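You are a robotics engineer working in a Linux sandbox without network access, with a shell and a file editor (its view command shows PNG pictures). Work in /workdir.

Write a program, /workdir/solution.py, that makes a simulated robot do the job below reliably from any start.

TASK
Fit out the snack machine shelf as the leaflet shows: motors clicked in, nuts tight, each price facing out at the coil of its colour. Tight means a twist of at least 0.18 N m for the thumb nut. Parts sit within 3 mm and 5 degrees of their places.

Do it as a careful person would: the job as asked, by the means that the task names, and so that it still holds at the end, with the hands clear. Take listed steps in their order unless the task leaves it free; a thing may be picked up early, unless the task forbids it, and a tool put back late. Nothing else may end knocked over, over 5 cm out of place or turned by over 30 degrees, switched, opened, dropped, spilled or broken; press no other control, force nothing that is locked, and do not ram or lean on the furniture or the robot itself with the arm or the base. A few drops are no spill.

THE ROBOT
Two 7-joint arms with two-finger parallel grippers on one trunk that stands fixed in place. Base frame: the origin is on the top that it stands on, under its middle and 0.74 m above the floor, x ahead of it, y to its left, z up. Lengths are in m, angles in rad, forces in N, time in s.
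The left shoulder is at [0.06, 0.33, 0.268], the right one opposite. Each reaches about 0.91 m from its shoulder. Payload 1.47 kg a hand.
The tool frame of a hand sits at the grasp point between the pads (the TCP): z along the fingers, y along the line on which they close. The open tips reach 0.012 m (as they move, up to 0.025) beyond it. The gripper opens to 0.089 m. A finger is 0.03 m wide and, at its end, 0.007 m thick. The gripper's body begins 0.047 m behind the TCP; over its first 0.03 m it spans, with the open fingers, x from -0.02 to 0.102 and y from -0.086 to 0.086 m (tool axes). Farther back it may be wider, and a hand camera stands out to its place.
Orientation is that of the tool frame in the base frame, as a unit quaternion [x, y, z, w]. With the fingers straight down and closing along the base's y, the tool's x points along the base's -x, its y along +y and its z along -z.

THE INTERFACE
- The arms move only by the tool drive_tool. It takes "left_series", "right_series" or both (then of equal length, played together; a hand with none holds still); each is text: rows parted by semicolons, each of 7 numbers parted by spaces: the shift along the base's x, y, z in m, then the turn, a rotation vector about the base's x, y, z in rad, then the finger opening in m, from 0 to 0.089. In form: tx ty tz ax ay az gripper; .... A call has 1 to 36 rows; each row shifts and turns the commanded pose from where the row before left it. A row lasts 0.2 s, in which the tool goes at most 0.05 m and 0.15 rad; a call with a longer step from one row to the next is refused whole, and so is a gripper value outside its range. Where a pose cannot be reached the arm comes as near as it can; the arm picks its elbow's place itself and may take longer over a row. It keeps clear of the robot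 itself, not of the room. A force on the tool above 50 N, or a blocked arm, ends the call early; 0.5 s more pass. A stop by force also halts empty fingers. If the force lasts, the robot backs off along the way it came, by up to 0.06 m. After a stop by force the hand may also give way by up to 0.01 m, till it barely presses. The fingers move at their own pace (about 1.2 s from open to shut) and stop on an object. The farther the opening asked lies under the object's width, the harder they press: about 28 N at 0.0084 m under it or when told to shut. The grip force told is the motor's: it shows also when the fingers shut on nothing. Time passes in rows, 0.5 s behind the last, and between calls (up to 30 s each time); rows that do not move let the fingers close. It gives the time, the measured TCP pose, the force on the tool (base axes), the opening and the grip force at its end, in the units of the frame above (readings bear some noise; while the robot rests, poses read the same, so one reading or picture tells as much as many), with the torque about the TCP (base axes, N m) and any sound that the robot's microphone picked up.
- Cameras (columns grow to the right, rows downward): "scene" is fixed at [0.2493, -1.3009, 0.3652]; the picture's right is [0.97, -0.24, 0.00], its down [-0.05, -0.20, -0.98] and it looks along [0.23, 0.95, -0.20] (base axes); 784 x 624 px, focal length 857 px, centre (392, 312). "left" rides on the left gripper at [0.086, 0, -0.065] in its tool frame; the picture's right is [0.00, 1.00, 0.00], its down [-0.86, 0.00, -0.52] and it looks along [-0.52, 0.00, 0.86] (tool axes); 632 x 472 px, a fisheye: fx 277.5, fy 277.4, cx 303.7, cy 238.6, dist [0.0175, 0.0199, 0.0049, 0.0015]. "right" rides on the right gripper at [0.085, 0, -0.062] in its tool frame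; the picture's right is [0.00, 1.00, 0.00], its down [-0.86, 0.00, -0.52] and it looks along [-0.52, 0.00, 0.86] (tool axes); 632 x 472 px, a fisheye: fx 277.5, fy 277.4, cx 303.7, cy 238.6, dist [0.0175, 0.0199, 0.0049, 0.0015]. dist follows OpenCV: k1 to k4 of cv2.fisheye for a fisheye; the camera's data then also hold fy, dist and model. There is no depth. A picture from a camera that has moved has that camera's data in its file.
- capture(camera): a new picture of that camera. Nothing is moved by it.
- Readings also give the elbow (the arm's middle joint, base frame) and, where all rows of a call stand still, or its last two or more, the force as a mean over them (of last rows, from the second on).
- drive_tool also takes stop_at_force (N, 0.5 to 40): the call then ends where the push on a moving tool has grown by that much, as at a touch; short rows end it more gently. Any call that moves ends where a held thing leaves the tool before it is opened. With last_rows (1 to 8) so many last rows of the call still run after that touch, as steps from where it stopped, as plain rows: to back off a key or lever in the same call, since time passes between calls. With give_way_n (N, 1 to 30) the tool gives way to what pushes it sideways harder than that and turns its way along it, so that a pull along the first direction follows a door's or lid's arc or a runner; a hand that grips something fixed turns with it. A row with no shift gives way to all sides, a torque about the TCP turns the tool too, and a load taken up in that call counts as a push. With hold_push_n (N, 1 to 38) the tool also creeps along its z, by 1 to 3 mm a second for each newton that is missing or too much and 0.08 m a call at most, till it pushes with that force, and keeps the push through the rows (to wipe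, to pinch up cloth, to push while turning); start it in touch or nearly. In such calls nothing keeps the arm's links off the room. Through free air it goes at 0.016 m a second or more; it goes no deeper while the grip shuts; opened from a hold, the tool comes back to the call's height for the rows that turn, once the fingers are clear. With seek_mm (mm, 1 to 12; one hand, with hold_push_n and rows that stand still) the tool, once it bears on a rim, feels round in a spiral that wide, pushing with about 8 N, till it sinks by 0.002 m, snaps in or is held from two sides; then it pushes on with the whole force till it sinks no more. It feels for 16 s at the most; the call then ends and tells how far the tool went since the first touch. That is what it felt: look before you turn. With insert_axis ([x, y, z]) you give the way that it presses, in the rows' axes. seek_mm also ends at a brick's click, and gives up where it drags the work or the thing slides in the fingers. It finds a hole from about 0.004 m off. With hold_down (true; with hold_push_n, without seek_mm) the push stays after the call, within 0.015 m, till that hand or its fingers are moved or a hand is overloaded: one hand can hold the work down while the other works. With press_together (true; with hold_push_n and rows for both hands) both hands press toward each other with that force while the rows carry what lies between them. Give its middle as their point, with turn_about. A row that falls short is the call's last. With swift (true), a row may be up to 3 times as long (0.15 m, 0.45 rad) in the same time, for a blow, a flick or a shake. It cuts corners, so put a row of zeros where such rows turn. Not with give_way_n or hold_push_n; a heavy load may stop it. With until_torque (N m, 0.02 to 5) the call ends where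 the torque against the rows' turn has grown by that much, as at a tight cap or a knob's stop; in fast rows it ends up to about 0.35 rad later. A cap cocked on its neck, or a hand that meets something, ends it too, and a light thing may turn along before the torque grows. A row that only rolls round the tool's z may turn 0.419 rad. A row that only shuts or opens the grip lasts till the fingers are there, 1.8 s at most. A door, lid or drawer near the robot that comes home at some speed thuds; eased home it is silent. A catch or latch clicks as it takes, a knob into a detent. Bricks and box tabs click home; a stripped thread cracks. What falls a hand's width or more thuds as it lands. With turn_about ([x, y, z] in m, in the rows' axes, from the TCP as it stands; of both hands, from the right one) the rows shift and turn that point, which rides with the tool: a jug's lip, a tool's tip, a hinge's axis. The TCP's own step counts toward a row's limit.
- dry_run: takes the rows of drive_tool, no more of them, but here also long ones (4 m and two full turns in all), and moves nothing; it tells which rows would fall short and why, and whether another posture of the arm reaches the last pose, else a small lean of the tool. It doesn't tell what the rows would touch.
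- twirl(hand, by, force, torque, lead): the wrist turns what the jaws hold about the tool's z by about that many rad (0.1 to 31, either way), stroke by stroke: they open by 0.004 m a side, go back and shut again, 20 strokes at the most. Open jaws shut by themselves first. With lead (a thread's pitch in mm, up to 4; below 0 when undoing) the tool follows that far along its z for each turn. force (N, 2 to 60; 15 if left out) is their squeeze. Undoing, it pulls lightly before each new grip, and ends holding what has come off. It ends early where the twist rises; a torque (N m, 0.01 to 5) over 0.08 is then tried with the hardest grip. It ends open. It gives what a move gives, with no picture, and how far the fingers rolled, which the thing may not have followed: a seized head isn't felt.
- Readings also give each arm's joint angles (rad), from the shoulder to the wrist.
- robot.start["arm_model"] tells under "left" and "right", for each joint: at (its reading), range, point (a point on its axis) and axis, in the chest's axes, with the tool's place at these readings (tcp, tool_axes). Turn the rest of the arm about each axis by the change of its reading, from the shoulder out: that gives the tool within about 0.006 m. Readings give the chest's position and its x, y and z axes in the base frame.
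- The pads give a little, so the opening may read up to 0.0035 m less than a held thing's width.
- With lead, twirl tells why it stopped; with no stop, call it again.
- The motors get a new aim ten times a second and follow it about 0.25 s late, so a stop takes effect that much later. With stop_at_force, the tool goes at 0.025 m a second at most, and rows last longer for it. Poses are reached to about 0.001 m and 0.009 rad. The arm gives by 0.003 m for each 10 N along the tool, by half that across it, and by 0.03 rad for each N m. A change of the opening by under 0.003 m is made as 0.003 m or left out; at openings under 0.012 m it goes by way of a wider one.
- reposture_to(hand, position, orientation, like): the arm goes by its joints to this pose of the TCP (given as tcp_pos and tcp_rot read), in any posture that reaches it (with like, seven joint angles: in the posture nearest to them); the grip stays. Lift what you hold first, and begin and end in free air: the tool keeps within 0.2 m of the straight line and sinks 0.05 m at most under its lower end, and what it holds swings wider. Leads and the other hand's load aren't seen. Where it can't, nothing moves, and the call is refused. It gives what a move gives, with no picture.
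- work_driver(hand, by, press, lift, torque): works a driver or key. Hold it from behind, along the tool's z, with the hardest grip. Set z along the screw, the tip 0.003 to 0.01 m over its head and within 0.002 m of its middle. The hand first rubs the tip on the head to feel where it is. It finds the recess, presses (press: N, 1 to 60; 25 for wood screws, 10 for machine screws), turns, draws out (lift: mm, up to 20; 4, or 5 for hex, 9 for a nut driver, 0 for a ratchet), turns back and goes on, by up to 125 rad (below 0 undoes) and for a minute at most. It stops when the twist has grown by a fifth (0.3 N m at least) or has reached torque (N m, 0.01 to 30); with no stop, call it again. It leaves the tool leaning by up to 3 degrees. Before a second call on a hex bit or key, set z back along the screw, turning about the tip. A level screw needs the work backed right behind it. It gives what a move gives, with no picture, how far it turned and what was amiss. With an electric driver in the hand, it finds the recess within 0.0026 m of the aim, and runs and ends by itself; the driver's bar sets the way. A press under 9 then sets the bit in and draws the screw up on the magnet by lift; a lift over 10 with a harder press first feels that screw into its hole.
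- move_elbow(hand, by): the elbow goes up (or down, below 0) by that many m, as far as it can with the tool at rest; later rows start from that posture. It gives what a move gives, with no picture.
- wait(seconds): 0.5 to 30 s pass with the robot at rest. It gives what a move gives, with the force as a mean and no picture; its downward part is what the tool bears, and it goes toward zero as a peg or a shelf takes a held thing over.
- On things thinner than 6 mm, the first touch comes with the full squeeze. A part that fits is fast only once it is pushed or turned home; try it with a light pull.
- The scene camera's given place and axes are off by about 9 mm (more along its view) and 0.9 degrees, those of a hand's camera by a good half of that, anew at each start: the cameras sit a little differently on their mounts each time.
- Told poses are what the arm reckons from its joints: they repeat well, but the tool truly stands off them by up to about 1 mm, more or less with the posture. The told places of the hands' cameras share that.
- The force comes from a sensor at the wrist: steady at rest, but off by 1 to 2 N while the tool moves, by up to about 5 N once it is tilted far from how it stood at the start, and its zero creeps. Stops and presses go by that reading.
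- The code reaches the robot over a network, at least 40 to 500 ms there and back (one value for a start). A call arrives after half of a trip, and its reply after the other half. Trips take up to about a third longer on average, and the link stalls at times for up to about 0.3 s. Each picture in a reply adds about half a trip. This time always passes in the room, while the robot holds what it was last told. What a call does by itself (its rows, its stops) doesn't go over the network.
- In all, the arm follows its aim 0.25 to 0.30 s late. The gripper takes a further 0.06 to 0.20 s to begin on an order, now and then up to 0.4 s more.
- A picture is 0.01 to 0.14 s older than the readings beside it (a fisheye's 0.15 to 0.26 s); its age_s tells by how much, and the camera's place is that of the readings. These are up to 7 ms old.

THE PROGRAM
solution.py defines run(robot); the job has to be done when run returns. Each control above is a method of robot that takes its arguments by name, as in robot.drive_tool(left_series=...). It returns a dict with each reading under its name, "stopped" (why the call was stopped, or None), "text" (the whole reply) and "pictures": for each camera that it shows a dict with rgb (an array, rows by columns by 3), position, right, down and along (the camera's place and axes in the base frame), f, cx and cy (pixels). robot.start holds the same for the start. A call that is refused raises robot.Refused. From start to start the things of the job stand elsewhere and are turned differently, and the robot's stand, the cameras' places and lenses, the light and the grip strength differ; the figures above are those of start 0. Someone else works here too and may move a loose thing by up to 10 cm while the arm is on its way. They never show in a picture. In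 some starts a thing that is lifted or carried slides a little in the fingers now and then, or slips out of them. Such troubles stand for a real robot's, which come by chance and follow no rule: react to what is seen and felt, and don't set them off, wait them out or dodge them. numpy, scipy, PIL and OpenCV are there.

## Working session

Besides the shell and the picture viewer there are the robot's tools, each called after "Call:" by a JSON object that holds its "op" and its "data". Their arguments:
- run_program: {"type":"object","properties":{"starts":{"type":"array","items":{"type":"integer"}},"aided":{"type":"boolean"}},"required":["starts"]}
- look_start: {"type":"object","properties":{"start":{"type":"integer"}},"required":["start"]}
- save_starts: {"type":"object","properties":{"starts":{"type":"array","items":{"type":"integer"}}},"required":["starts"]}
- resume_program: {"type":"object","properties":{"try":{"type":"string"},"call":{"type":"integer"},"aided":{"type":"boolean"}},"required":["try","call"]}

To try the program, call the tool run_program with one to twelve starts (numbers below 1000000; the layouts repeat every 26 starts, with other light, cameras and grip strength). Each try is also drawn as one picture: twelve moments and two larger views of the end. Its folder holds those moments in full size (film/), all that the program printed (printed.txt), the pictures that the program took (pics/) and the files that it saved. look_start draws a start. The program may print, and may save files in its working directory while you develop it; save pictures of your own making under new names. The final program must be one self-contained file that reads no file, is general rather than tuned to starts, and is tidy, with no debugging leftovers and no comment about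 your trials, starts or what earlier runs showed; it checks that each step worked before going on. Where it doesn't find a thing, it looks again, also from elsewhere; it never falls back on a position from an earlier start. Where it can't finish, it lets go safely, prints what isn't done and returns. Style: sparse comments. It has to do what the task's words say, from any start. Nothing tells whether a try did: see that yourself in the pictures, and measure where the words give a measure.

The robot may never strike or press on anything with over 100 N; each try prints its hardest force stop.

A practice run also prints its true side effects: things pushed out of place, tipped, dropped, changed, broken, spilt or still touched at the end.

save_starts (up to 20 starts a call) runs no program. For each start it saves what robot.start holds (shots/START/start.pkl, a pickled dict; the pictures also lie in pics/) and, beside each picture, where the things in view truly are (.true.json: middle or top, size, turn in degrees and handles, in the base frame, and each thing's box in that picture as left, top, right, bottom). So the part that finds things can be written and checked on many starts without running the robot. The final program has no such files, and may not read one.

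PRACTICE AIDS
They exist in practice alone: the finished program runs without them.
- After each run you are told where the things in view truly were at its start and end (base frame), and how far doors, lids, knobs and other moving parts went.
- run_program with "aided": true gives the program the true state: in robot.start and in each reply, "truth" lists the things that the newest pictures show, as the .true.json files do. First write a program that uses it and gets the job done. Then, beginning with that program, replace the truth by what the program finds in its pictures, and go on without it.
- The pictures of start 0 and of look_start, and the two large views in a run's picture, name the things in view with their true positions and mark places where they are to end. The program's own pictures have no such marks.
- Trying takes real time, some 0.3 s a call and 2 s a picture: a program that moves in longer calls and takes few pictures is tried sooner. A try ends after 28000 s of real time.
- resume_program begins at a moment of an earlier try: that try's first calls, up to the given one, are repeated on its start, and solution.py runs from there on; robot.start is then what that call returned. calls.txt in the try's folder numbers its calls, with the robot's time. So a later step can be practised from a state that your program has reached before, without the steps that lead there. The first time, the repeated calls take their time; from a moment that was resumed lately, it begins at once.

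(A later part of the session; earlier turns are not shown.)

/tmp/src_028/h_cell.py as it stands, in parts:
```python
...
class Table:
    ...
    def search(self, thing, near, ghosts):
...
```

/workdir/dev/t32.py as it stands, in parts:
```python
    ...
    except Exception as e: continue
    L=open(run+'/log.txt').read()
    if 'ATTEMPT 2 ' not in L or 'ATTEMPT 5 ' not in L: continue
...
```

```bash
cd /workdir; cat src/d_parts.py; cat src/i_plan.py
```

```text
# ---------------------------------------------------------------- the parts (mm)

WOOD, DARK, BLACK, GREY, STEEL, WHITE, IVORY, BLUE, RED, YELLOW, GREEN = range(11)
UNSEEN = 255
LANES = {RED: -72, YELLOW: 0, GREEN: 72}
TURNS = {RED: 4, YELLOW: 5, GREEN: 7}
NAMES = {RED: 'red', YELLOW: 'yellow', GREEN: 'green'}
FLOOR, STUD_Y, POST_TOP, POCKET_Y = 5.8, 101.9, 63.5, -120.4


def tip(opening):
    """How far the finger tips reach beyond the TCP."""
    return (np.sqrt(55 ** 2 - (opening / MM / 2 - 9) ** 2) - 30.5) * MM


def hand_boxes(opening):
    o, t = opening / MM / 2, tip(opening) / MM
    finger = [((-15.6, 15.6), (o, o + 7), (t - 39, t - 2)), ((-13.6, 13.6), (o, o + 7), (t - 2, t)),
              ((-7.7, 7.7), (o, o + 14), (t - 39, t - 7.3)),
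              ((-17, 17), (max(o - 16, 0), o + 22), (-50, t - 37)), ((-12, 12), (0, o + 36), (-60, min(t - 50, -36)))]
    body = [((-22, 22), (-64 - 0.55 * o, 64 + 0.55 * o), (-82, -45)), ((-42, 42), (-55, 55), (-160, -75)),
            ((20, 105), (-19, 19), (-135, -44)), ((-66, -20), (-26, 26), (-135, -86))]
    return np.array(finger + [(x, (-y[1], -y[0]), z) for x, y, z in finger] + body) * MM


def finger_shape(opening):
    o, t = opening / MM / 2, tip(opening) / MM
    plate = [(s * x, z) for s in (1, -1) for x, z in ((13.6, t), (15.6, t - 2), (15.6, t - 39))]
    return Shape([solid for s in (1, -1) for solid in (
        prism(plate, 1, (s * (o + 0.2), s * (o + 7)), BLACK),
        box((-7.7, 7.7), (s * (o + 7), s * (o + 13.9)), (t - 39, t - 7.3), BLACK))], 2.0)


class Grasp:
    def __init__(self, pose, width, gapes, cost, firm):
        self.pose, self.width, self.gapes, self.cost, self.firm = pose, width * MM, np.array(gapes) * MM, cost, firm


def pinches(point, across, toward, leans, width, depth, spares=(20, 12, 7), cost=0.0, firm=False):
    """Grasps that close along across at a point, their tips depth beyond it. Firm ones may fit the part."""
    found = []
    for lean, sense in itertools.product(np.radians(leans), (1, -1)):
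        axes = np.c_[np.cross(sense * across, toward), sense * across, toward]
        pose = shift(*np.array(point) * MM) @ turn(across, lean) @ frame(axes)
        found.append(Grasp(pose @ shift(0, 0, depth * MM - tip(width * MM)), width,
                           [np.clip(width + s, 12.5, 88) for s in spares], cost + firm * 2 * abs(lean), firm))
    return found


def resting(shape, down):
    T = frame(Rotation.align_vectors([-Z], [down])[0].as_matrix())
    return moved(T, (0, 0, -carry(T, shape.corners)[:, 2].min()))


def centred(shape, rest):
    return moved(rest, carry(rest, shape.middle) * (-1, -1, 0))


def turns_about(point, axes, angles):
    centre = shift(*np.array(point) * MM)
    return [centre @ turn(axis, angle) @ inv(centre) for axis in axes for angle in np.radians(angles)]


class Kind:
    """A shape with the ways it can lie, be held and be mistaken. The rise takes it clear of its seat."""

    def __init__(self, name, colour, shape, downs=(-Z,), grasps=(), twins=(0.0,), rise=0.0, mixups=()):
        self.name, self.colour, self.shape, self.grasps, self.rise = name, colour, shape, list(grasps), rise * MM
        self.rests = [resting(shape, np.array(down, float)) for down in downs]
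        self.twins, self.mixups = [turn(Z, angle) for angle in twins], list(mixups)
        self.hull = shape.cloud[ConvexHull(shape.cloud).vertices]
        self.bounds = np.stack([shape.cloud.min(0), shape.cloud.max(0)], 1)
        marked = shape.patches[shape.patch_colours == colour]
        self.mark, self.mark_size = marked.mean(0), np.sort(np.ptp(marked, axis=0))[1] * 0.6

    def foot(self, pose):
        return carry(pose, self.shape.corners)[:, 2].min()


def shelf_kind():
    solids = [box((-108.2, 108.2), (-126, 123), (0, FLOOR), DARK), box((-108.2, 108.2), (123, 126), (0, 17), DARK),
              box((-108.2, 108.2), (-126, -114.4), (FLOOR, 9.1), DARK),
              box((-108.2, 108.2), (71.9, 75.9), (FLOOR, 23.2), DARK)]
    solids += [box(xs, (71.9, 75.9), (23.2, 37.2), DARK) for xs in ((-108.2, -78), (-66, -6), (6, 66), (78, 108.2))]
    for s in (1, -1):
        solids.append(box((s * 108.2, s * 111), (-126, 123), (0, 37), DARK))
        for x in LANES.values():
            edge = POCKET_Y + s * 5.8
            solids += [
                prism(ring(2.8, 8, (x + s * 12, 103.8)), 2, (FLOOR, 13), STEEL),
                prism([(x + s * u, z) for u, z in ((26.5, 9.1), (26.5, 20.2), (24.6, 20.2), (23.5, 17.7), (23.5, 9.1))],
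                      1, (-126, -114.4), DARK),
                prism([(edge - s * v, z) for v, z in ((0, 9.1), (0, 20.2), (1.8, 20.2), (2.9, 17.7), (2.9, 9.1))],
                      0, (x - 26.5, x + 26.5), DARK)]
        for x, ys in itertools.product((-36, 36), ((-110.45, -102.4), (64, 71.9))):
            cheek = ((5.35, FLOOR), (5.35, 29.1), (3.8, 29.1), (2.46, 25.4), (2.46, FLOOR))
            solids.append(prism([(x + s * u, z) for u, z in cheek], 1, ys, DARK))
        solids += [prism(ring(7, 6, (s * 36, STUD_Y), 0.5), 2, (FLOOR, POST_TOP), STEEL),
                   prism(ring(2.8, 12, (s * 36, STUD_Y)), 2, (POST_TOP, 76), STEEL),
                   box((s * 30.65, s * 41.35), (-114.1, -110.45), (FLOOR, 29.1), DARK)]
    return Kind('shelf', DARK, Shape(solids), mixups=turns_about((0, 0, 0), [Z], (90, 180, 270)))


def divider_kind():
    outline = [(-90.25, 0), (-90.25, 35.5), (-66.25, 56), (90.25, 56), (90.25, 0)]
    grasps = []
    for y in (0, -25, 25, -50, 50, 70):
        grasps += pinches((0, y, 45), X, -Z, (0, -15, 15, -30, 30), 4, 11, cost=abs(y) / 25, firm=True)
    for y in (0, -25, 25, -48, 48, 70):
        grasps += pinches((0, y, 28), Z, X, (0, 180), 56, 1.6, cost=abs(y) / 50)
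        grasps += pinches((0, y, 8), X, Z, (0,), 4, 8, cost=1 + abs(y) / 50)
    grasps += pinches((0, 82, 28), X, -Y, (0,), 4, 8, cost=2.0) + pinches((0, -82, 20), X, Y, (0,), 4, 8, cost=2.0)
    return Kind('divider', GREY, Shape([prism(outline, 0, (-2, 2), GREY)]), (-Z, X, -X), grasps, rise=26,
                mixups=turns_about((0, 0, 28), np.eye(3), [180]))


def motor_kind():
    solids = [box((-20, 20), (-15, 12), (0, 11), BLUE), box((-19.8, 19.8), (-11.8, 11.8), (11, 56.8), BLUE),
              box((-17, 17), (-9, 9), (56.8, 57.1), WHITE), box((-14, 14), (-27, -11.8), (11, 19), IVORY)]
    solids += [prism([(s * x, z) for x, z in ((14, 19), (14, 44), (5.9, 44), (4.4, 41), (4.4, 19))],
                     1, (-27, -11.8), IVORY) for s in (1, -1)]
    around = range(0, 360, 15)
    grasps = pinches((0, 0, 51), Y, -Z, (0,), 24, 5.5, firm=True)
    grasps += pinches((0, 0, 30), X, -Z, around, 40, 8, (24, 14, 8))
    grasps += pinches((0, 0, 44), X, -Z, around, 40, 8, (24, 14, 8), cost=0.6)
    grasps += pinches((0, -7.5, 28), Y, -Z, around, 39, 4, (24, 14, 8), cost=0.8)
    grasps += pinches((0, 0, 28.5), Z, X, range(0, 360, 30), 57, 6, cost=1.0)
    grasps += pinches((0, 0, 53), Y, -Z, (-12, 12), 24, 4.5, cost=2.0, firm=True)
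    grasps += pinches((0, -7, 32), X, -Z, (30, 45, 60), 40, 8, (24, 14, 8), cost=0.3)
    return Kind('motor', BLUE, Shape(solids, 2.0), (-Z, -Y, Y, X, -X, Z), grasps, rise=14,
                mixups=turns_about((0, 0, 28.5), np.eye(3), [180]))


def coil_kind(colour):
    pitch = 160 / TURNS[colour]

    def wire(t):
        angle = 2 * np.pi * (t + 0.75)
        return np.stack([25.5 * np.cos(angle), -4 - pitch * t, 27.2 + 25.5 * np.sin(angle)], -1)

    solids = [prism(ring(29.39, 8, (0, 27.2), 0.5), 1, (-6, 6), colour), box((-4, 4), (6, 28), (22.2, 32.2), colour)]
    grasps = []
    for t in np.arange(0.5, TURNS[colour], 1 / 24):
        point = wire(t)
        inward = unit(np.array([0, point[1], 27.2]) - point)
        if abs(point[1] + 58) < 34:
            across = unit(np.cross(wire(t + 1e-3) - wire(t - 1e-3), inward))
            firm = inward[2] < -0.85
            cost = abs(point[1] + 58) / 15 + firm * 3 * abs(inward[0])
            grasps += pinches(point, across, inward, (0,), 4, min(pitch / 4.6, 6.5), (min(pitch - 14.5, 14), 6), cost, firm)
    helix = wire(np.linspace(0.1, TURNS[colour], 44 * TURNS[colour]))
    downs = [(np.sin(a), 0, -np.cos(a)) for a in np.arange(8) * np.pi / 4]
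    return Kind(NAMES[colour] + ' coil', colour, Shape(solids, 2.5, helix, 2.0), downs, grasps, rise=30,
                mixups=turns_about((0, 0, 27.2), [Y], range(45, 360, 45)))


def cover_kind():
    solids = [box((-104, 104), (-24, 24), (0, 2.6), STEEL), box((-4, 4), (-18, 18), (2.6, 21), BLACK)]
    solids += [prism(ring(3.9, 8, (x, 0)), 2, (2.6, 2.8), STEEL) for x in (-36, 36)]
    grasps = pinches((0, 0, 13), X, -Z, (0,), 8, 8, firm=True)
    grasps += pinches((0, 0, 16), X, -Z, (-15, 15, -30, 30), 8, 5, firm=True)
    grasps += pinches((0, 0, 16), Y, -Z, (0, -15, 15, -30, 30), 36, 5, cost=1.5, firm=True)
    for x in (-25, 25):
        grasps += pinches((x, 0, 1.3), Y, Z, (0, -30, 30), 48, 5, cost=1.0)
    return Kind('cover', STEEL, Shape(solids), (-Z, (0.19, 0, 1), (0, 0.7, 1)), grasps, (0, np.pi), rise=16)


def nut_kind():
    solids = [prism(ring(12.2, 24), 2, (4, 16), BLACK), prism(ring(8, 16), 2, (0, 4), BLACK)]
    grasps = []
    for angle in np.radians(range(0, 180, 30)):
        across = np.array([np.cos(angle), np.sin(angle), 0])
        grasps += pinches((0, 0, 10), across, -Z, (0,), 24, 5, firm=True)
        grasps += pinches((0, 0, 9), across, -Z, (-35, 35), 24, 0) + pinches((0, 0, 7.8), across, -Z, (-145, 145), 24, 0)
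    return Kind('thumb nut', BLACK, Shape(solids, 2.0), (-Z, Z, X), grasps, np.arange(12) * np.pi / 6, rise=8,
                mixups=turns_about((0, 0, 8), [X], [180]))


def tag_kind(colour):
    solids = [box((-23, 23), (-2.4, 2.4), (0, 32), colour), box((-18, 18), (-2.6, -2.4), (14, 29), WHITE)]
    grasps = pinches((0, 0, 25), Y, -Z, (0,), 4.8, 6, firm=True)
    grasps += pinches((0, 0, 27), Y, -Z, (-20, 20), 4.8, 5, firm=True)
    for x, leans in ((-8, (30, 38)), (8, (-30, -38))):
        grasps += pinches((x, 0, 27.5), Y, -Z, leans, 4.8, 4.5, cost=1.0, firm=True)
    grasps += pinches((0, 0, 10), X, Y, (0, 180), 46, 2) + pinches((0, 0, 16), Z, Y, (0, 180), 32, 2, cost=1.0)
    for point, toward in (((0, 0, 6), Z), ((17, 0, 16), -X), ((-17, 0, 16), X)):
        grasps += pinches(point, Y, toward, (0,), 4.8, 5, cost=1.0)
    for point, across, width in (((0, 0, 10), X, 46), ((0, 0, 16), Z, 32)):
        grasps += pinches(point, across, Y, (0, 180), width, 0.7, cost=3.0)
        grasps += pinches(point, across, Y, (-14, 14, 166, 194), width, -1.3, cost=4.0)
    return Kind(NAMES[colour] + ' price tag', colour, Shape(solids, 2.0), (-Z, -Y, Y), grasps, rise=13,
                mixups=turns_about((0, 0, 16), np.eye(3), [180]))


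@functools.lru_cache(12)
def hand_kind(millimetres):
    return Kind('hand', UNSEEN, Shape([box(*b, UNSEEN) for b in hand_boxes(millimetres * MM) / MM], 6.0))


SHELF, DIVIDER, MOTOR, COVER, NUT = shelf_kind(), divider_kind(), motor_kind(), cover_kind(), nut_kind()
COILS = {colour: coil_kind(colour) for colour in LANES}
TAGS = {colour: tag_kind(colour) for colour in LANES}
LEAFLET = Kind('leaflet', WHITE, Shape([prism([(-96.5, 1), (53.5, 264.4), (55, 263.4), (-95, 0)], 0, (-210, 210), WHITE),
                                        box((-210, 210), (-90, 96.5), (-3, 2), STEEL)], 6.0))
LEAFLET.rests = [np.eye(4)]
THIN = (DIVIDER, *TAGS.values())
RACK = Kind('rack', WOOD, Shape([box((-42, 42), (-60, 60), (0, 4), WOOD)]
                                + [box((-42, 42), (y - 6, y + 6), (4, 22), WOOD) for y in (-50, 50)]))
HOLDER = Kind('holder', WOOD, Shape([box((-30, 30), (-72, 72), (0, 4), WOOD)]
                                    + [box((-26, 26), (y - 5.5, y + 5.5), (4, 15), WOOD) for y in (-55, 0, 55)]))
FULL_RACK = Kind('rack of dividers', GREY, Shape(RACK.shape.solids + [
    Solid(DIVIDER.shape.corners / MM + (x, 0, 8), GREY) for x in (-22, 22)]), mixups=[turn(Z, np.pi)])
PERCH = {DIVIDER: 8, **dict.fromkeys(TAGS.values(), 5)}
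SLOTS = {RACK: np.array([(x, 0, 8) for x in (-22, 22)]) * MM, HOLDER: np.array([(0, y, 5) for y in (-55, 0, 55)]) * MM}
COLUMN = Kind('column', WHITE, Shape([prism(ring(radius, 12), 2, zs, WHITE) for radius, zs in (
    (65, (0, 14)), (49, (14, 200)), (72, (200, 330)))] + [box((-95, -40), (-15, 15), (20, 60), WHITE)], 6.0))
MAST = Kind('mast', BLACK, Shape([
    prism(ring(47, 12), 2, (0, 60), BLACK), box((-128, 80), (-28, 28), (60, 116), BLACK),
    prism([(-24, 116), (24, 116), (-20, 800), (-130, 800)], 1, (-21, 21), BLACK)], 6.0))


class Thing:
    """A part at a pose in the base frame or, while an arm holds it, in that arm's tool frame."""

    def __init__(self, kind, pose):
        self.kind, self.pose = kind, pose
        self.arm = self.seat = None
        self.lost = self.tilted = self.checked = False
        self.haunts, self.failures, self.refits = [], {}, 0

    @property
    def middle(self):
        return carry(self.pose, self.kind.shape.middle)

    @property
    def placed(self):
        return self.pose if self.arm is None else self.arm.pose @ self.pose

    @property
    def cloud(self):
        return carry(self.placed, self.kind.shape.cloud)


# ---------------------------------------------------------------- choosing how to move a part

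HANDS_APART = 0.004
MEETING_PLACES = list(itertools.product((0.25, 0.34, 0.43), (-0.08, 0.02), (0.17, 0.25)))


class Hold:
    """An arm on a part in one pose: the grasp, the joint angles, the opening that clears it and what all that costs."""

    def __init__(self, arm, grasp, pose, q, cost):
        self.arm, self.grasp, self.pose, self.q, self.cost = arm, grasp, pose, q, cost
        self.gape = self.back = self.lift = self.pick = self.reached = self.onward = None
        self.home, self.topples = self, False

    @property
    def tool(self):
        return self.pose @ self.grasp.pose

    @property
    def hand(self):
        return Thing(hand_kind(round(self.grasp.width / MM)), self.tool)

    @property
    def poised(self):
        return self.tool @ shift(0, 0, -self.back)

    @property
    def hover(self):
        return moved(self.tool, self.lift * Z)


def holds(arm, pairs, around):
    """Those pairs of a grasp and a part's pose that the arm reaches from above, the handiest first."""
    pairs = [(grasp, pose, cost) for grasp, pose, cost in pairs if (pose[2, :3] @ grasp.pose[:3, 2]) < -0.35]
    if not pairs:
        return []
    tools = np.array([pose @ grasp.pose for grasp, pose, _ in pairs])
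    joints, strains = arm.postures(tools, around)
    found = [Hold(arm, grasp, pose, q, cost + strain + 3 * (1 + T[2, 2]))
             for (grasp, pose, cost), T, q, strain in zip(pairs, tools, joints, strains) if strain < np.inf]
    return sorted(found, key=lambda hold: hold.cost)


def workable(hold, kind, around):
    """Whether the hand has room there and on its way in and out; sets the opening and adds what a tight fit costs."""
    arm, T, grasp = hold.arm, hold.tool, hold.grasp
    berth = around.berth(arm.links(hold.q))[0]
    if around.hand_gap(T, grasp.width, 0.001) < 0.0003 or berth < BERTH[0]:
        return False
    hold.cost += 12 * np.exp((BERTH[0] - berth) / 0.02)
    own = carry(inv(grasp.pose), kind.shape.cloud).T
    ways = [T, moved(T, 0.015 * Z)] + [T @ shift(0, 0, -back) for back in (0.012, 0.03, 0.055)]
    room, hold.gape = max((round(min(boxes_gap(hand_boxes(gape), own, 0.008), *(around.hand_gap(W, gape, 0.008) for W in ways)), 5),
                           gape) for gape in grasp.gapes)
    if room < 0.0007:
        return False
    backs = np.array([0.085, 0.065, 0.045])
    tools = np.array([T @ shift(0, 0, -back) for back in backs])
    joints, found = arm.chain.settle(tools, np.tile(hold.q, (3, 1)))
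    found &= (around.links_gap(arm.links(joints)) > 0.005) & [around.hand_gap(W, 0.05, 0.007) > 0.006 for W in tools]
    extra = np.maximum(arm.strain(joints) - arm.strain(hold.q[None]), 0) + 6 * (joints[:, 5] * hold.q[5] < 0) + (0, 1, 2)
    extra[~found] = np.inf
    hold.back, hold.cost = backs[extra.argmin()], hold.cost + 6 * np.exp(-room / 0.002) + extra.min()
    return hold.cost < np.inf


@functools.lru_cache(None)
def room_between(giving, taking):
    """The gap between two hands on one part, provided that both can point downward."""
    giver = carry(inv(taking.pose) @ giving.pose, hand_kind(round(giving.width / MM)).shape.cloud)
    return boxes_gap(hand_boxes(taking.gapes[-1]), giver.T, 0.02) * (abs(giving.pose[:3, 2] @ taking.pose[:3, 2]) < 0.7)


def first_workable(options, kind, arounds, count, tries=120):
    found = (hold for hold in options[:tries] if workable(hold, kind, arounds[hold.arm]))
    return sorted(itertools.islice(found, count), key=lambda hold: hold.cost)


class Planner:
    """Plans for one part, with everything else where it is now."""

    def __init__(self, table, thing):
        self.table, self.thing, self.kind = table, thing, thing.kind
        self.arounds = {arm: table.around(arm, thing, idle_arm=False) for arm in table.arms.values()}

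    def picks(self, pose, grasps, count):
        return [hold for arm, around in self.arounds.items() for hold in first_workable(
            holds(arm, [(g, pose, g.cost + self.thing.failures.get((arm, g), 0)) for g in grasps], around), self.kind, self.arounds, count)]

    def puts(self, choices):
        """Holds for putting down, from pairs of a pick and a target with its extra cost."""
        found = []
        for arm, around in self.arounds.items():
            pairs = [(pick.grasp, target, pick.cost + extra) for pick, target, extra in choices if pick.arm is arm]
            found += holds(arm, pairs, around)
        picks = {(pick.arm, pick.grasp): pick for pick, _, _ in choices}
        for put in found:
            put.pick = picks[put.arm, put.grasp]
            put.cost += 0.25 * np.abs(put.q - put.pick.q).max() + 3 * norm(put.tool[:3, 3] - put.pick.tool[:3, 3])
        return sorted(found, key=lambda hold: hold.cost)

    def portable(self, put):
        """Whether there is a way from the pick to a clear place just above the put; sets how high that is."""
        arm, around, pick = put.arm, self.arounds[put.arm], put.pick
        put.lift = next((lift for lift in np.arange(0.012, 0.12, 0.004)
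                         if around.load_gap(moved(put.pose, lift * Z), self.kind) > 0.006), 0.12) + 0.012
        q = arm.nearby(put.hover, put.q)
        return q is not None and bool(arm.route(around, pick.tool, pick.q, put.hover, q, pick.grasp.width,
                                                (self.kind, inv(pick.grasp.pose)))) and self.reachable(pick)

    def reachable(self, pick):
        if pick.pose is self.thing.pose and pick.reached is None:
            q = pick.arm.nearby(pick.poised, pick.q)
            around = self.table.around(pick.arm, idle_arm=False)
            pick.reached = q is not None and bool(pick.arm.way(around, pick.poised, q, max(pick.gape, 0.05)))
        return pick.reached is not False

    def in_place(self):
        """A hold on a part that is to stay where it is."""
        picks = sorted(self.picks(self.thing.pose, [g for g in self.kind.grasps if g.firm], 6), key=lambda hold: hold.cost)
        pick = next(filter(self.reachable, picks), None)
        if pick:
            pick.pick, pick.lift = pick, 0.0
        return pick

    def direct(self, pose, seat, count=4):
        """The best way to take the part from a pose straight to its seat, if there is one."""
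        picks = self.picks(pose, [g for g in self.kind.grasps if g.firm], 4 * count)
        puts = self.puts([(pick, seat @ twin, 0) for pick in picks for twin in self.kind.twins])
        return next(filter(self.portable, first_workable(puts, self.kind, self.arounds, 2 * count)), None)

    def seatings(self, arm, seat, count):
        """The handiest holds in which an arm puts the part in its seat."""
        pairs = [(g, seat @ twin, g.cost + self.thing.failures.get((arm, g), 0))
                 for g in self.kind.grasps if g.firm for twin in self.kind.twins[:2]]
        return first_workable(holds(arm, pairs, self.arounds[arm]), self.kind, self.arounds, count)

    def spots(self, near, seat, count):
        """Free places on the table, each as the level pose of the part's middle, and how awkward they are."""
        random, table = np.random.default_rng(int(10 * sum(self.thing.failures.values()))), self.table
        points = np.c_[near[:2] + random.normal(size=(4000, 2)) * random.choice((0.06, 0.15, 0.35), (4000, 1)), np.zeros(4000)]
        clutter = np.vstack([t.cloud for t in table.known(self.thing)])
        room = cKDTree(clutter[clutter[:, 2] < 0.15, :2]).query(points[:, :2])[0] - self.kind.shape.radius
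        reach = {arm: norm(points[:, :2] - arm.chain.shoulder[:2]) for arm in self.arounds}
        costs = {arm: min((put.cost for put in self.seatings(arm, seat, 3)), default=30) for arm in self.arounds}
        odd = np.min([((reach[arm] - 0.48) / 0.17) ** 4 + np.exp((0.25 - reach[table.other(arm)]) / 0.02) + cost
                      for arm, cost in costs.items()], axis=0) - min(costs.values())
        free = np.flatnonzero((room > 0.012) & (odd < 5) & within(table.sides, points, self.kind.shape.radius + 0.05))[:count]
        return [(planar(*points[i, :2], random.uniform(0, 2 * np.pi)), 3 * np.exp(-room[i] / 0.025) + odd[i]) for i in free]

    def useful(self, pose, seat):
        """The grasps that take the part from a pose to its seat, to a rest that is tilted less or to the other hand."""
        better = [rest for rest in self.kind.rests if tilt(rest, seat) < tilt(pose, seat) - 0.2]
        takers = [g for g in self.kind.grasps if g.firm and self.kind in (*THIN, COVER)]
        return [g for g in self.kind.grasps if self.clears_table(g, pose)
                and (g.firm or any(self.clears_table(g, rest) for rest in better)
                     or any(room_between(g, taker) >= HANDS_APART for taker in takers))]

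    def rest(self, pose, seat, worst):
        """The best way to put the part on the table, less than worst off its seated tilt, to take it on from there."""
        rests = [centred(self.kind.shape, rest) for rest in self.kind.rests if tilt(rest, seat) < worst]
        grasps = [g for g in self.kind.grasps if any(self.clears_table(g, rest) for rest in rests)]
        picks = self.picks(pose, grasps, 12)
        ways = [(pick, rest, 8 * tilt(rest, seat)) for pick in picks for rest in rests if self.clears_table(pick.grasp, rest)]
        ways = sorted(ways, key=lambda way: way[0].cost + way[2] + 3 * (1 + way[1][2, :3] @ way[0].grasp.pose[:3, 2]))[:10]
        spots = self.spots(pose[:3, 3], seat, 1800 // len(ways)) if ways else []
        puts = self.puts([(pick, spot @ rest, odd + off) for pick, rest, off in ways for spot, odd in spots])
        best, checked = None, 0
        for put in puts[:300]:
            if checked > 25 or best and put.cost > best.cost - 3:
                break
            if workable(put, self.kind, self.arounds[put.arm]):
                checked += 1
                onward = self.direct(put.pose, seat, 1) if tilt(put.pose, seat) < 0.1 else min(
                    self.picks(put.pose, self.useful(put.pose, seat), 1), key=lambda hold: hold.cost, default=None)
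                if onward and (not best or put.cost + onward.cost < best.cost) and self.portable(put):
                    best, put.cost = put, put.cost + onward.cost
        return best

    def topple(self, pose, seat):
        """A way to take the part anyhow and lean it on a free place, where it will fall over."""
        shape, spots = self.kind.shape, self.spots(pose[:3, 3], seat, 80)
        puts = self.puts([(pick, spot @ rest, odd) for pick in self.picks(pose, self.kind.grasps, 4) for side in (-0.6, 0.6)
                          for rest in [centred(shape, resting(shape, pick.grasp.pose[:3, :3] @ (0, side, 1)))] for spot, odd in spots])
        put = next(filter(self.portable, first_workable(puts, self.kind, self.arounds, 12)), None)
        if put:
            put.topples = True
        return put

    def meetings(self, pick, put):
        """Pairs of holds in mid-air, where the arm of the pick holds the part out to that of the put."""
        room, giving, taking = room_between(pick.grasp, put.grasp), pick.grasp.pose[:3, 2], put.grasp.pose[:3, 2]
        if room < HANDS_APART:
            return []
        across = unit(put.arm.chain.shoulder - pick.arm.chain.shoulder)
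        level = frame(Rotation.align_vectors([-Z, across], [unit(giving + taking), unit(giving - taking)])[0].as_matrix())
        poses = [shift(*place) @ turn(Z, yaw) @ level @ shift(*-self.kind.shape.middle) for place in MEETING_PLACES for yaw in (-0.6, 0, 0.6)]
        gives, takes = ({id(hold.pose): hold for hold in holds(arm, [(grasp, pose, cost) for pose in poses], self.arounds[arm])}
                        for arm, grasp, cost in ((pick.arm, pick.grasp, pick.cost), (put.arm, put.grasp, put.cost + 6 * np.exp(-room / 0.006))))
        return [(gives[key], takes[key], pick, put) for key in gives if key in takes]

    def handover(self, pose, seat):
        """The best way to hold the part out to the other arm, which takes it onward to its seat."""
        puts = {arm: self.seatings(self.table.other(arm), seat, 14) for arm in self.arounds}
        options = [option for pick in self.picks(pose, self.kind.grasps, 8) for put in puts[pick.arm] for option in self.meetings(pick, put)]
        upright = centred(self.kind.shape, self.kind.rests[0])
        for give, take, pick, put in sorted(options, key=lambda option: option[0].cost + option[1].cost)[:80]:
            give.pick, give.onward, put.pick = pick, put, take
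            if all(workable(a, self.kind, self.table.around(a.arm, self.thing, hold=b)) for a, b in ((take, give), (give, take))) \
                    and self.portable(give) and self.portable(put):
                homes = self.puts([(take, spot @ upright, odd) for spot, odd in self.spots(take.pose[:3, 3], seat, 300)])
                take.home = next(iter(first_workable(homes, self.kind, self.arounds, 3)), None)
                if take.home:
                    return give
        return None

    @staticmethod
    def clears_table(grasp, rest):
        T = rest @ grasp.pose
        return T[2, 2] < -0.35 and all(carry(T, corners_of(hand_boxes(opening)))[:, 2].min() > 0.0003
                                       for opening in (grasp.width, grasp.gapes[-1]))

    def next_move(self, seat):
        """A hold to put the part with, its pick beside it, and whether that puts it in its seat."""
        pose = self.thing.pose
        direct, off = self.direct(pose, seat), tilt(pose, seat)
        if direct and direct.cost < 14 or not any(self.seatings(arm, seat, 1) for arm in self.arounds):
            return direct, True
        rest = self.rest(pose, seat, max(off - 0.2, 0.1))
        if direct and (not rest or direct.cost < rest.cost + 3):
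            return direct, True
        return (rest or self.handover(pose, seat) or self.rest(pose, seat, off + 0.2) or self.rest(pose, seat, np.inf)
                or self.topple(pose, seat)), False
```

```bash
cd /workdir; for f in runs/02[0-9]_*/log.txt; do awk -v f=$f '/ATTEMPT/{k=$0} /gauge_load/ && k ~ /coil/ {print f, $0}' $f; done | sed 's/runs\///; s/\/log.txt//' | python3 -c "
import sys,re
n=0
for l in sys.stdin:
    n+=1
    m=re.search(r'\[([-\d., ]+)\] ERR .* tilt (\d+)/(\d+)',l)
    if not m: continue
    r=eval('['+m.group(1)+']'); a,b=int(m.group(2)),int(m.group(3))
    if abs(r[1])>2.5 or abs(a-b)>2: print(l.strip()[:170])
print(n)
"; sed -n 1,400p src/g_find.py
```

```text
020_start1 329 t668 c109 gauge_load  [-0.3 -0.5 -0.2] [1.1, 5.4, 1.0] ERR [0.0, -1.0, -0.0] yaw0 tilt 5/2
020_start4 270 t585 c173 gauge_load  [-0.2 -0.3 -0.4] [1.2, -4.3, 1.9] ERR [-0.0, 0.0, -0.0] yaw-1 tilt 5/0
020_start7 281 t584 c122 gauge_load  [-1.6  0.4  0.9] [-1.5, -7.6, 1.3] ERR [0.0, -0.0, -0.0] yaw1 tilt 8/4
020_start7 325 t669 c127 gauge_load  [-0.6  0.9 -0.5] [-1.7, -13.5, 0.9] ERR [1.0, 1.0, -0.0] yaw-0 tilt 14/4
020_start7 333 t683 c127 gauge_load  [0.2 0.3 0.2] [-0.8, 8.3, -0.3] ERR [1.0, -1.0, -0.0] yaw-0 tilt 8/13
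021_start40 417 t907 c142 gauge_load  [3.3 0.5 0.6] [-1.3, 8.2, 0.7] ERR [-1.0, 1.0, -0.0] yaw173 tilt 82/91
021_start40 443 t960 c148 gauge_load  [ 0.2  0.  -0.6] [-0.3, 6.1, 0.9] ERR [-1.0, 0.0, 0.0] yaw58 tilt 84/90
021_start40 455 t981 c151 gauge_load SIDE [ 0.1 -0.1 -0.1] [0.1, -2.1, 0.0] ERR [-1.0, 0.0, 1.0] yaw7 tilt 92/96
025_start65 404 t945 c138 gauge_load  [-1.7  0.8  1.3] [-2.2, -4.3, 1.4] ERR [1.0, 0.0, -0.0] yaw-9 tilt 86/87
025_start65 446 t1038 c147 gauge_load  [ 1.  -0.7  1.7] [1.8, 5.1, 1.5] ERR [1.0, 1.0, -1.0] yaw-1 tilt 5/4
025_start68 349 t781 c143 gauge_load  [-0.5 -0.   0.4] [0.0, -4.1, 1.4] ERR [-0.0, 0.0, -1.0] yaw-0 tilt 4/1
026_start75 341 t640 c120 gauge_load  [-0.6 -0.3  0. ] [0.8, -12.9, 0.7] ERR [-0.0, 2.0, -1.0] yaw0 tilt 13/1
026_start75 347 t651 c121 gauge_load  [ 0.2 -0.1  0.2] [-0.1, 0.7, 0.2] ERR [0.0, 1.0, -0.0] yaw0 tilt 1/13
026_start75 362 t676 c124 gauge_load SIDE [-0.4  0.6 -0.4] [-1.0, 1.7, -0.2] ERR [-0.0, 1.0, -1.0] yaw-0 tilt 2/12
026_start75 393 t732 c127 gauge_load  [-0.9  0.7  0.1] [-1.6, -5.3, 0.9] ERR [-1.0, 0.0, -0.0] yaw0 tilt 5/2
026_start76 342 t695 c97 gauge_load  [ 0.1 -0.6 -0. ] [1.4, 4.4, 1.1] ERR [1.0, -0.0, -0.0] yaw0 tilt 5/2
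90


# ---------------------------------------------------------------- finding things

WORK_AREA = (-0.3, -1.0), (1.05, 0.65)
# Per colour, against the table's: warmth, its rise with shade, its spread, greenness, its spread, range of lightness.
PALETTE = np.array([
    (0.0, 0.28, 0.035, 0.002, 0.012, -0.3, 0.15), (-0.27, 0.04, 0.03, -0.03, 0.01, -1.9, -0.35),
    (-0.2, 0.03, 0.035, -0.03, 0.01, -2.2, -1.0), (-0.065, 0.07, 0.035, -0.01, 0.012, -0.7, -0.05),
    (-0.23, 0.13, 0.04, -0.02, 0.014, -0.5, 0.15), (-0.17, 0.15, 0.05, -0.02, 0.014, -0.5, 0.25),
    (0.0, 0.2, 0.06, 0.01, 0.014, -1.0, 0.1), (-0.95, 0.2, 0.13, -0.115, 0.02, -1.4, -0.2),
    (0.85, 0.0, 0.11, -0.36, 0.05, -1.4, -0.4), (1.0, 0.0, 0.13, 0.36, 0.06, -1.1, -0.2),
    (-0.03, 0.0, 0.1, 0.46, 0.08, -1.5, -0.4)], np.float32)


def tints(pixels, wood):
    """How well each pixel matches each colour, as eight times its log odds against the best."""
    r, g, b = np.log((pixels + 10) / (wood + 10)).astype(np.float32).T[:, :, None]
    warm, rise, warm_spread, green, green_spread, low, high = PALETTE.T
    light = (r + g + b) / 3
    blur = 1 + np.clip(-light, 0, 1.2)
    off = (((r - b - warm + rise * np.maximum(light, -1.2)) / (warm_spread * blur)) ** 2
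           + ((g - (r + b) / 2 - green) / (green_spread * blur)) ** 2
           + ((light - np.clip(light, low, high)) / 0.25) ** 2)
    odds = -4 * np.log1p(off / 5) - 0.5 * np.log(warm_spread * green_spread * (high - low + 0.5))
    odds[:, GREY] = np.maximum(odds[:, GREY], odds[:, STEEL] - 0.5)  # grey looks colder where it faces the lamps
    return np.clip(8 * (odds - odds.max(1, keepdims=True)), -127, 0).astype(np.int8)


def grain(image):
    """The strength and direction of edges as the cosine and sine of twice their angle, sharp to blurred."""
    gx, gy = (cv2.Sobel(image, cv2.CV_32F, *order, scale=0.25) for order in ((1, 0), (0, 1)))
    xx, yy, xy = (gx * gx).sum(2), (gy * gy).sum(2), (gx * gy).sum(2)
    field = np.dstack([xx - yy, 2 * xy]) / (xx + yy + 250)[..., None]
    field = cv2.resize(field, None, fx=0.5, fy=0.5, interpolation=cv2.INTER_AREA)
    return [(cv2.GaussianBlur(field, (0, 0), blur) * blur).reshape(-1, 2).astype(np.float16) for blur in (0.8, 1.8, 4)]


def ground(view, height=0.0):
    """Where each ray of a view meets a level plane."""
    T = view.pose
    rays = view.camera.rays @ T[:3, :3].T
    return T[:2, 3] + rays[:, :2] * ((height - T[2, 3]) / np.minimum(rays[:, 2:], -0.01))


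def develop(view, bare):
    """Reads a view's colours against those of the table, which may show in the bare cells."""
    pixels = cv2.resize(view.image, None, fx=0.5, fy=0.5, interpolation=cv2.INTER_AREA).reshape(-1, 3).astype(np.float32)
    r, g, b = np.log(pixels + 10).T
    wooden = bare & (pixels[:, 1] > 110) & (np.abs(r - b - 0.33) < 0.17) & (np.abs(g - (r + b) / 2 - 0.04) < 0.08)
    if wooden.sum() > 2500 or view.camera.wood is None:
        view.camera.wood = np.median(pixels[wooden if wooden.any() else bare], axis=0)
    view.tints, view.edges = tints(pixels, view.camera.wood), grain(view.image)


def overhead(view, grid):
    """For a level grid of points: their cells in a view, their distances and the edges there as seen from above."""
    P = carry(inv(view.pose), grid).astype(np.float32)
    pixels = view.camera.project(P)
    cells = view.camera.cells(pixels)
    across = np.sqrt(view.edges[0][cells] @ np.complex64((1, 1j)))
    dy, dx = ((d @ np.complex64((1, -1j)) * across).real for d in np.gradient(pixels, axis=(0, 1)))
    return cells, norm(P), np.abs(across) ** 2 * np.exp(2j * np.arctan2(dy, dx))


def table_sides(views, bases):
    """The four sides of the table top, each as an outward normal and its distance from the origin."""
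    step = 0.005
    grid = np.dstack(np.meshgrid(np.arange(-0.6, 1.5, step), np.arange(-1.5, 1.2, step), 0.0))
    votes, field, weight = 0, 0, 0.1
    for view in views:
        cells, far, edges = overhead(view, grid)
        odds, trust = view.tints / 8, (view.scenery([])[1][cells] != UNSEEN) / far ** 2
        votes = votes + trust * np.tanh((odds[:, WOOD] - np.delete(odds, [WOOD, IVORY, GREY], 1).max(1)) / 2)[cells]
        field, weight = field + trust * edges, weight + trust
    rows, columns = np.nonzero(np.abs(field / weight)[5:-5, 5:-5] > 0.05) + np.array([[5], [5]])
    points, field, wooden = grid[rows, columns, :2], (field / weight)[rows, columns], votes / weight > 0.3

    def side(normal):
        right, up = np.round(4 * normal).astype(int)
        strength = np.clip((field * np.conj(normal @ (1, 1j)) ** 2).real, 0, 0.16) * wooden[rows - up, columns - right]
        profile = np.convolve(np.bincount(((points @ normal + 2.5) * 1000).astype(int), strength, 5000), np.ones(12), 'same')
        profile[:int(((bases @ normal).max() + 2.54) * 1000)] = 0
        last = np.flatnonzero(profile >= 0.45 * profile.max()).max()
        return *normal, (last - 30 + profile[last - 30:last + 1].argmax()) / 1000 - 2.5, profile.max()

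    options = np.array([[side(n) for n in ring(1, 4, phase=phase)] for phase in np.arange(0, 1, 1 / 120)])
    return options[options[..., 3].sum(1).argmax(), :, :3]


def within(sides, points, margin=0.0):
    return (points[..., :2] @ sides[:, :2].T < sides[:, 2] - margin).all(-1)


def nudged(poses, centre, steps):
    """Poses shifted and turned, each about its own copy of a point."""
    turns = Rotation.from_rotvec(steps[:, 3:]).as_matrix()
    arms, out = poses[:, :3, :3] @ centre, poses.copy()
    out[:, :3, :3] = turns @ poses[:, :3, :3]
    out[:, :3, 3] += steps[:, :3] + arms - out[:, :3, :3] @ centre
    return out


def apart(kind, A, B):
    """How far two poses of a kind differ, as the largest shift of its corners."""
    corners = corners_of(kind.bounds[None])
    return min(norm(carry(A, corners) - carry(B @ twin, corners)).max() for twin in kind.twins)


def outlines(view, depth, colour):
    """The cells along the edges of known things."""
    depth, colour = (a.reshape(view.camera.grid_shape) for a in (depth, colour))
    jumps = [cv2.morphologyEx(a, cv2.MORPH_GRADIENT, np.ones((2, 2), np.uint8)) for a in (depth, colour)]
    return ((jumps[0] > 0.04 * depth) | (jumps[1] > 0)).ravel()


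class Search:
    """Looks for one more thing in some views, given the others. A wary search takes no edge of theirs for its own."""

    def __init__(self, views, others, sides, arm=None, wary=False):
        self.views, self.others, self.sides, self.arm = views, others, sides, arm
        self.random, self.layers = np.random.default_rng(0), []
        for view in views:
            depth, colour = view.scenery(others)
            known = (colour != UNSEEN) & ((depth < 9) | within(sides, ground(view)))
            behind = np.take_along_axis(view.tints, np.where(known, colour, 0)[:, None].astype(int), 1)
            gain = np.tanh((view.tints - np.maximum(behind, -32).astype(np.float32)) / 24) * known[:, None]
            if wary:
                gain[depth < 9, GREY] *= 0.3
                depth[outlines(view, depth, colour)] = 0
            self.layers.append((view, depth, gain.astype(np.float16)))

    def seeds(self, kind, heights, count, near=None):
        """Places where the kind's colour shows and is not yet accounted for."""
        step = kind.mark_size / 3
        low, high = WORK_AREA if near is None else (near[:2] - 0.16, near[:2] + 0.16)
        grid = np.stack(np.meshgrid(heights, *(np.arange(a, b, step) for a, b in zip(low, high)), indexing='ij'), -1)
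        points = grid.reshape(-1, 3)[:, [1, 2, 0]]
        total, weight = np.zeros(len(points)), np.full(len(points), 3.0)
        for view, depth, gain in self.layers:
            P = carry(inv(view.pose), points)
            cells = view.camera.cells(view.camera.project(P))
            trust = (norm(P) < depth[cells] + 0.004) / (norm(P) ** 2 + 0.05)
            total, weight = total + trust * np.maximum(gain[cells, kind.colour], 0), weight + trust
        merit = (within(self.sides, points) * (total / weight) ** 2).reshape(grid.shape[:3])
        merit = np.array([cv2.GaussianBlur(level, (0, 0), 1.3) for level in merit]).ravel()
        found = []
        while len(found) < count and merit.max() > (0.15 * found[0][1] if found else 0.002):
            found.append((points[merit.argmax()], merit.max()))
            merit[norm(points - found[-1][0]) < 1.5 * kind.mark_size] = -1
        return [point for point, _ in found]

    def traces(self, kind, rest, count, near=None):
        """Poses at which the edges of the kind's top show, for things that are much like the table in colour."""
        step, points = 0.003, carry(rest, kind.shape.points)
        top = points[:, 2] > points[:, 2].max() - 0.5 * MM
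        height, runs = points[top, 2].mean(), kind.shape.tangents[top] @ rest[:3, :3].T
        low, high = (WORK_AREA if near is None else (near[:2] - 0.25, near[:2] + 0.25))
        grid = np.dstack(np.meshgrid(*(np.arange(a, b, step) for a, b in zip(low, high)), height))
        field, weight = 0, 3.0
        for view, depth, _ in self.layers:
            cells, far, lines = overhead(view, grid)
            trust = (far < depth[cells]) / (far ** 2 + 0.05)
            field, weight = field + trust * lines, weight + trust
        field = field / weight * within(self.sides, grid)
        radius = int(norm(points[:, :2]).max() / step) + 2
        best, yaws, found = np.full(field.shape, -np.inf), np.zeros(field.shape), []
        for yaw in np.radians(np.arange(0, 360, 4)):
            columns, rows = np.round(carry(turn(Z, yaw), points[top])[:, :2] / step).astype(int).T + radius
            stencil = np.zeros((2 * radius + 1, 2 * radius + 1), complex)
            np.add.at(stencil, (rows, columns), -(unit(runs) @ (1, 1j, 0) * np.exp(1j * yaw)) ** 2)
            merit = sum(cv2.filter2D(part(field).astype(np.float32), -1, part(stencil).astype(np.float32))
                        for part in (np.real, np.imag))
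            yaws[merit > best], best = yaw, np.maximum(merit, best)
        for _ in range(count):
            row, column = np.unravel_index(best.argmax(), best.shape)
            centre = planar(*grid[row, column, :2], yaws[row, column])
            found += [centre @ turn(Z, half) @ rest for half in (0, np.pi)]
            best[max(row - 3, 0):row + 4, max(column - 3, 0):column + 4] = -1
        return found

    def rough(self, kind, poses, slack):
        """A quick merit for many poses, blind to what a thing hides of itself."""
        shape, merit = kind.shape, np.zeros(len(poses))
        every, each = len(shape.patches) // 110 + 1, len(shape.points) // 110 + 1
        faces, colours = shape.patches[::every], shape.patch_colours[::every]
        lines = np.vstack([shape.points[::each], shape.wire[::2]])
        tangents = np.vstack([shape.tangents[::each], shape.wire_runs[::2]])
        points = np.vstack([faces, lines, lines + tangents * 2 * MM]).astype(np.float32)
        sides, sharp = shape.sides[::each], shape.sharp[::each]
        for view, depth, gain in self.layers:
            T = (view.origin(self.arm) @ poses).astype(np.float32)
            eye = -np.einsum('nd,ndk->nk', T[:, :3, 3], T[:, :3, :3])
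            P = points @ T[:, :3, :3].transpose(0, 2, 1) + T[:, None, :3, 3]
            far, pixels = np.sqrt(np.einsum('nkd,nkd->nk', P, P)), view.camera.project(P)
            cells = view.camera.cells(pixels[:, :-len(lines)])
            seen = far[:, :-len(lines)] < depth[cells] + 0.004
            a, b = len(faces), len(faces) + len(lines)
            facing = np.maximum(eye @ shape.patch_normals[::every].T - (faces * shape.patch_normals[::every]).sum(1), 0)
            area = facing / far[:, :a] ** 3 * every * (2 * shape.step * view.camera.focal[0]) ** 2
            turned = sum(eye @ n.T > (n * shape.points[::each]).sum(1) for n in (sides[:, 0], sides[:, 1]))
            length = np.c_[np.where(turned == 1, 1, 0.4 * (turned == 2) * sharp) * each * shape.step,
                           np.full((len(poses), len(shape.wire[::2])), 0.012)] / (2 * MM)
            u, v = np.moveaxis(pixels[:, b:] - pixels[:, a:b], -1, 0)
            field = view.edges[np.searchsorted((1.5, 5), slack * view.camera.focal[0] / np.median(far[:, 0]))][cells[:, a:]]
            match = ((v * v - u * u) * field[..., 0] - 2 * u * v * field[..., 1]) / (np.hypot(u, v) + 1e-6)
            merit += (0.004 / kind.mark_size * (seen[:, :a] * area * gain[cells[:, :a], colours]).sum(1)
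                      + (seen[:, a:] * length * match).sum(1)) * view.weight(kind, T)
        return merit

    def climb(self, kind, poses, spread, keep):
        """Random ascent from many poses; gives the best ones that differ from each other."""
        slack = max(spread[:3].max(), 0.5 * spread[3:].max() * kind.shape.radius)
        merit = np.concatenate([self.rough(kind, poses[i:i + 500], slack) for i in range(0, len(poses), 500)])
        scales = np.geomspace(1, 0.0006 / slack, int(2.6 * np.log(slack / 0.0004)) + 1)
        for scale, count in zip(scales, np.geomspace(90, 10, len(scales))):
            poses = self.distinct(kind, poses, merit, max(count, keep))
            tries = int(np.clip(300 / len(poses), 10, 40))
            steps = self.random.normal(size=(len(poses), tries, 6)) * spread * scale
            steps[:, 0] = 0
            trials = nudged(np.repeat(poses, tries, 0), kind.mark, steps.reshape(-1, 6))
            merit = self.rough(kind, trials, slack * scale).reshape(len(poses), tries)
            poses, merit = trials[np.arange(len(poses)) * tries + merit.argmax(1)], merit.max(1)
        return self.distinct(kind, poses, merit, keep)

    @staticmethod
    def distinct(kind, poses, merit, count):
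        marks = corners_of(kind.bounds[None])[[0, 3, 5, 6]] if len(kind.twins) < 3 else np.array([(0, 0, 0), (0, 0, 0.02)])
        marks = marks @ poses[:, :3, :3].transpose(0, 2, 1) + poses[:, None, :3, 3]
        chosen, merit = [], merit.copy()
        while len(chosen) < count and merit.max() > -np.inf:
            chosen.append(merit.argmax())
            merit[norm(marks - marks[chosen[-1]]).max(1) < min(0.35 * kind.mark_size, 0.012)] = -np.inf
        return poses[chosen]

    def judge(self, kind, pose, freedom, reaches=(3, 2, 1.5)):
        """Fits a thing to the edges; gives it with its merit and the share of its edges and colour that show."""
        thing = Thing(kind, pose)
        thing.arm = self.arm
        sightings = [Sighting(thing, view, depth) for view, depth, _ in self.layers]
        fit(sightings, {thing: freedom}, reaches)
        sums = np.zeros(4)
        for s, (view, depth, gain) in zip(sightings, self.layers):
            T = view.seen(thing)
            cells, depths, colours = view.camera.cast(kind.shape.solids, T)
            front = depths < depth[cells] + 0.002
            sums += np.r_[s.support(), 4 * gain[cells[front], colours[front]].sum(dtype=float), 4 * front.sum()] * view.weight(kind, T)
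        thing.merit = sums[0] - 0.3 * sums[1] + 0.004 / kind.mark_size * sums[2]
        thing.edge_share, thing.colour_share, thing.extent = sums[0] / (sums[1] + 8), sums[2] / (sums[3] + 30), sums[1]
        return thing

    def near(self, kind, poses, spread, freedom, keep=3):
        """The likeliest thing near any of the poses."""
        things = [self.judge(kind, pose, freedom) for pose in [*self.climb(kind, np.array(poses), spread, keep), poses[0]]]
        return max(things, key=lambda t: t.merit)

    def slide(self, thing, axis, span, freedom):
        """Settles a thing along an axis on which its long edges tell nothing."""
        kind, steps = thing.kind, np.arange(span[0], span[1] + 0.1, 1.5) * MM
        trials = [self.judge(kind, moved(thing.pose, step * axis), freedom, (2, 1.5)) for step in steps]
        merits = np.array([t.merit for t in trials])
        weights = np.exp((merits - merits.max()) / (2 + 0.015 * abs(merits.max())))
        best = trials[merits.argmax()]
        along = np.array([(t.middle - best.middle) @ axis for t in trials])
        return self.judge(kind, moved(best.pose, np.average(along, weights=weights * (np.abs(along) < 4 * MM)) * axis), freedom, (2, 1.5))

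    def buried(self, kind, pose):
        points = carry(pose, kind.shape.patches[::5])
        return any(t.kind.shape.inside(carry(inv(t.placed), points)).mean() > 0.2 for t in self.others)

    def best(self, kind, poses, spread, freedom):
        """The same, with its lead over the ways to mistake it."""
        first = self.near(kind, poses, spread, freedom, 4)
        others = [moved(T, (0, 0, kind.foot(first.pose) - kind.foot(T))) for T in first.pose @ np.reshape(kind.mixups, (-1, 4, 4))]
        others = self.climb(kind, np.array(others), spread / 3, len(others)) if others else []
        things = sorted([first] + [self.judge(kind, pose, freedom) for pose in others], key=lambda t: -t.merit)
        things[0].lead = things[0].merit - (things[1].merit if things[1:] else 0)
        return things[0]

    def guesses(self, kind, rests, near, lifts=(0,)):
        if kind.colour == GREY:
            poses = [pose for rest in rests for lift in lifts for pose in self.traces(kind, moved(rest, lift * Z), 30, near)]
            return [pose for pose in poses if not self.buried(kind, pose)], 0.004, 0.03
        heights = np.unique(np.round([carry(rest, kind.mark)[2] + lift for rest in rests for lift in lifts], 2))
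        step = np.clip(0.012 / kind.shape.radius, 0.12, 0.3)
        poses = [planar(*seed[:2], yaw) @ moved(rest, (*-mark[:2], min(lifts, key=lambda lift: abs(mark[2] + lift - seed[2]))))
                 for seed in self.seeds(kind, heights, 4, near) for yaw in np.arange(0, 2 * np.pi / len(kind.twins), step)
                 for rest in rests for mark in [carry(rest, kind.mark)]]
        return poses, 0.3 * kind.mark_size, 0.7 * step

    def lying(self, kind, rests, near=None, shelf=None):
        """The likeliest thing of a kind that lies in one of the given ways, on the table or on the shelf."""
        poses, slack, swing = self.guesses(kind, rests, near)
        if shelf:
            poses = [moved(T, FLOOR * MM * Z * (np.abs(carry(inv(shelf.pose) @ T, kind.shape.middle)[:2]) < (0.11, 0.125)).all())
                     for T in poses]
        return self.best(kind, poses, np.array([slack, slack, 0, 0, 0, swing]), LYING) if poses else None

    def tumbled(self, kind, near, lying):
        """The likeliest thing of a kind in any pose, as when it has fallen onto others."""
        poses, slack, swing = self.guesses(kind, kind.rests, near, (0.01, 0.03, 0.05))
        poses = np.repeat([*poses, *[lying.pose] * 20] if lying else poses, 4, axis=0)
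        if not len(poses):
            return None
        poses = nudged(poses, kind.mark, self.random.normal(size=(len(poses), 6)) * (0, 0, 0.004, 0.3, 0.3, 0))
        found = self.best(kind, poses, np.array([slack, slack, slack, 0.15, 0.15, max(swing, 0.1)]), FREE)
        found.tilted = True
        return found if kind.foot(found.pose) > -0.003 else None
```

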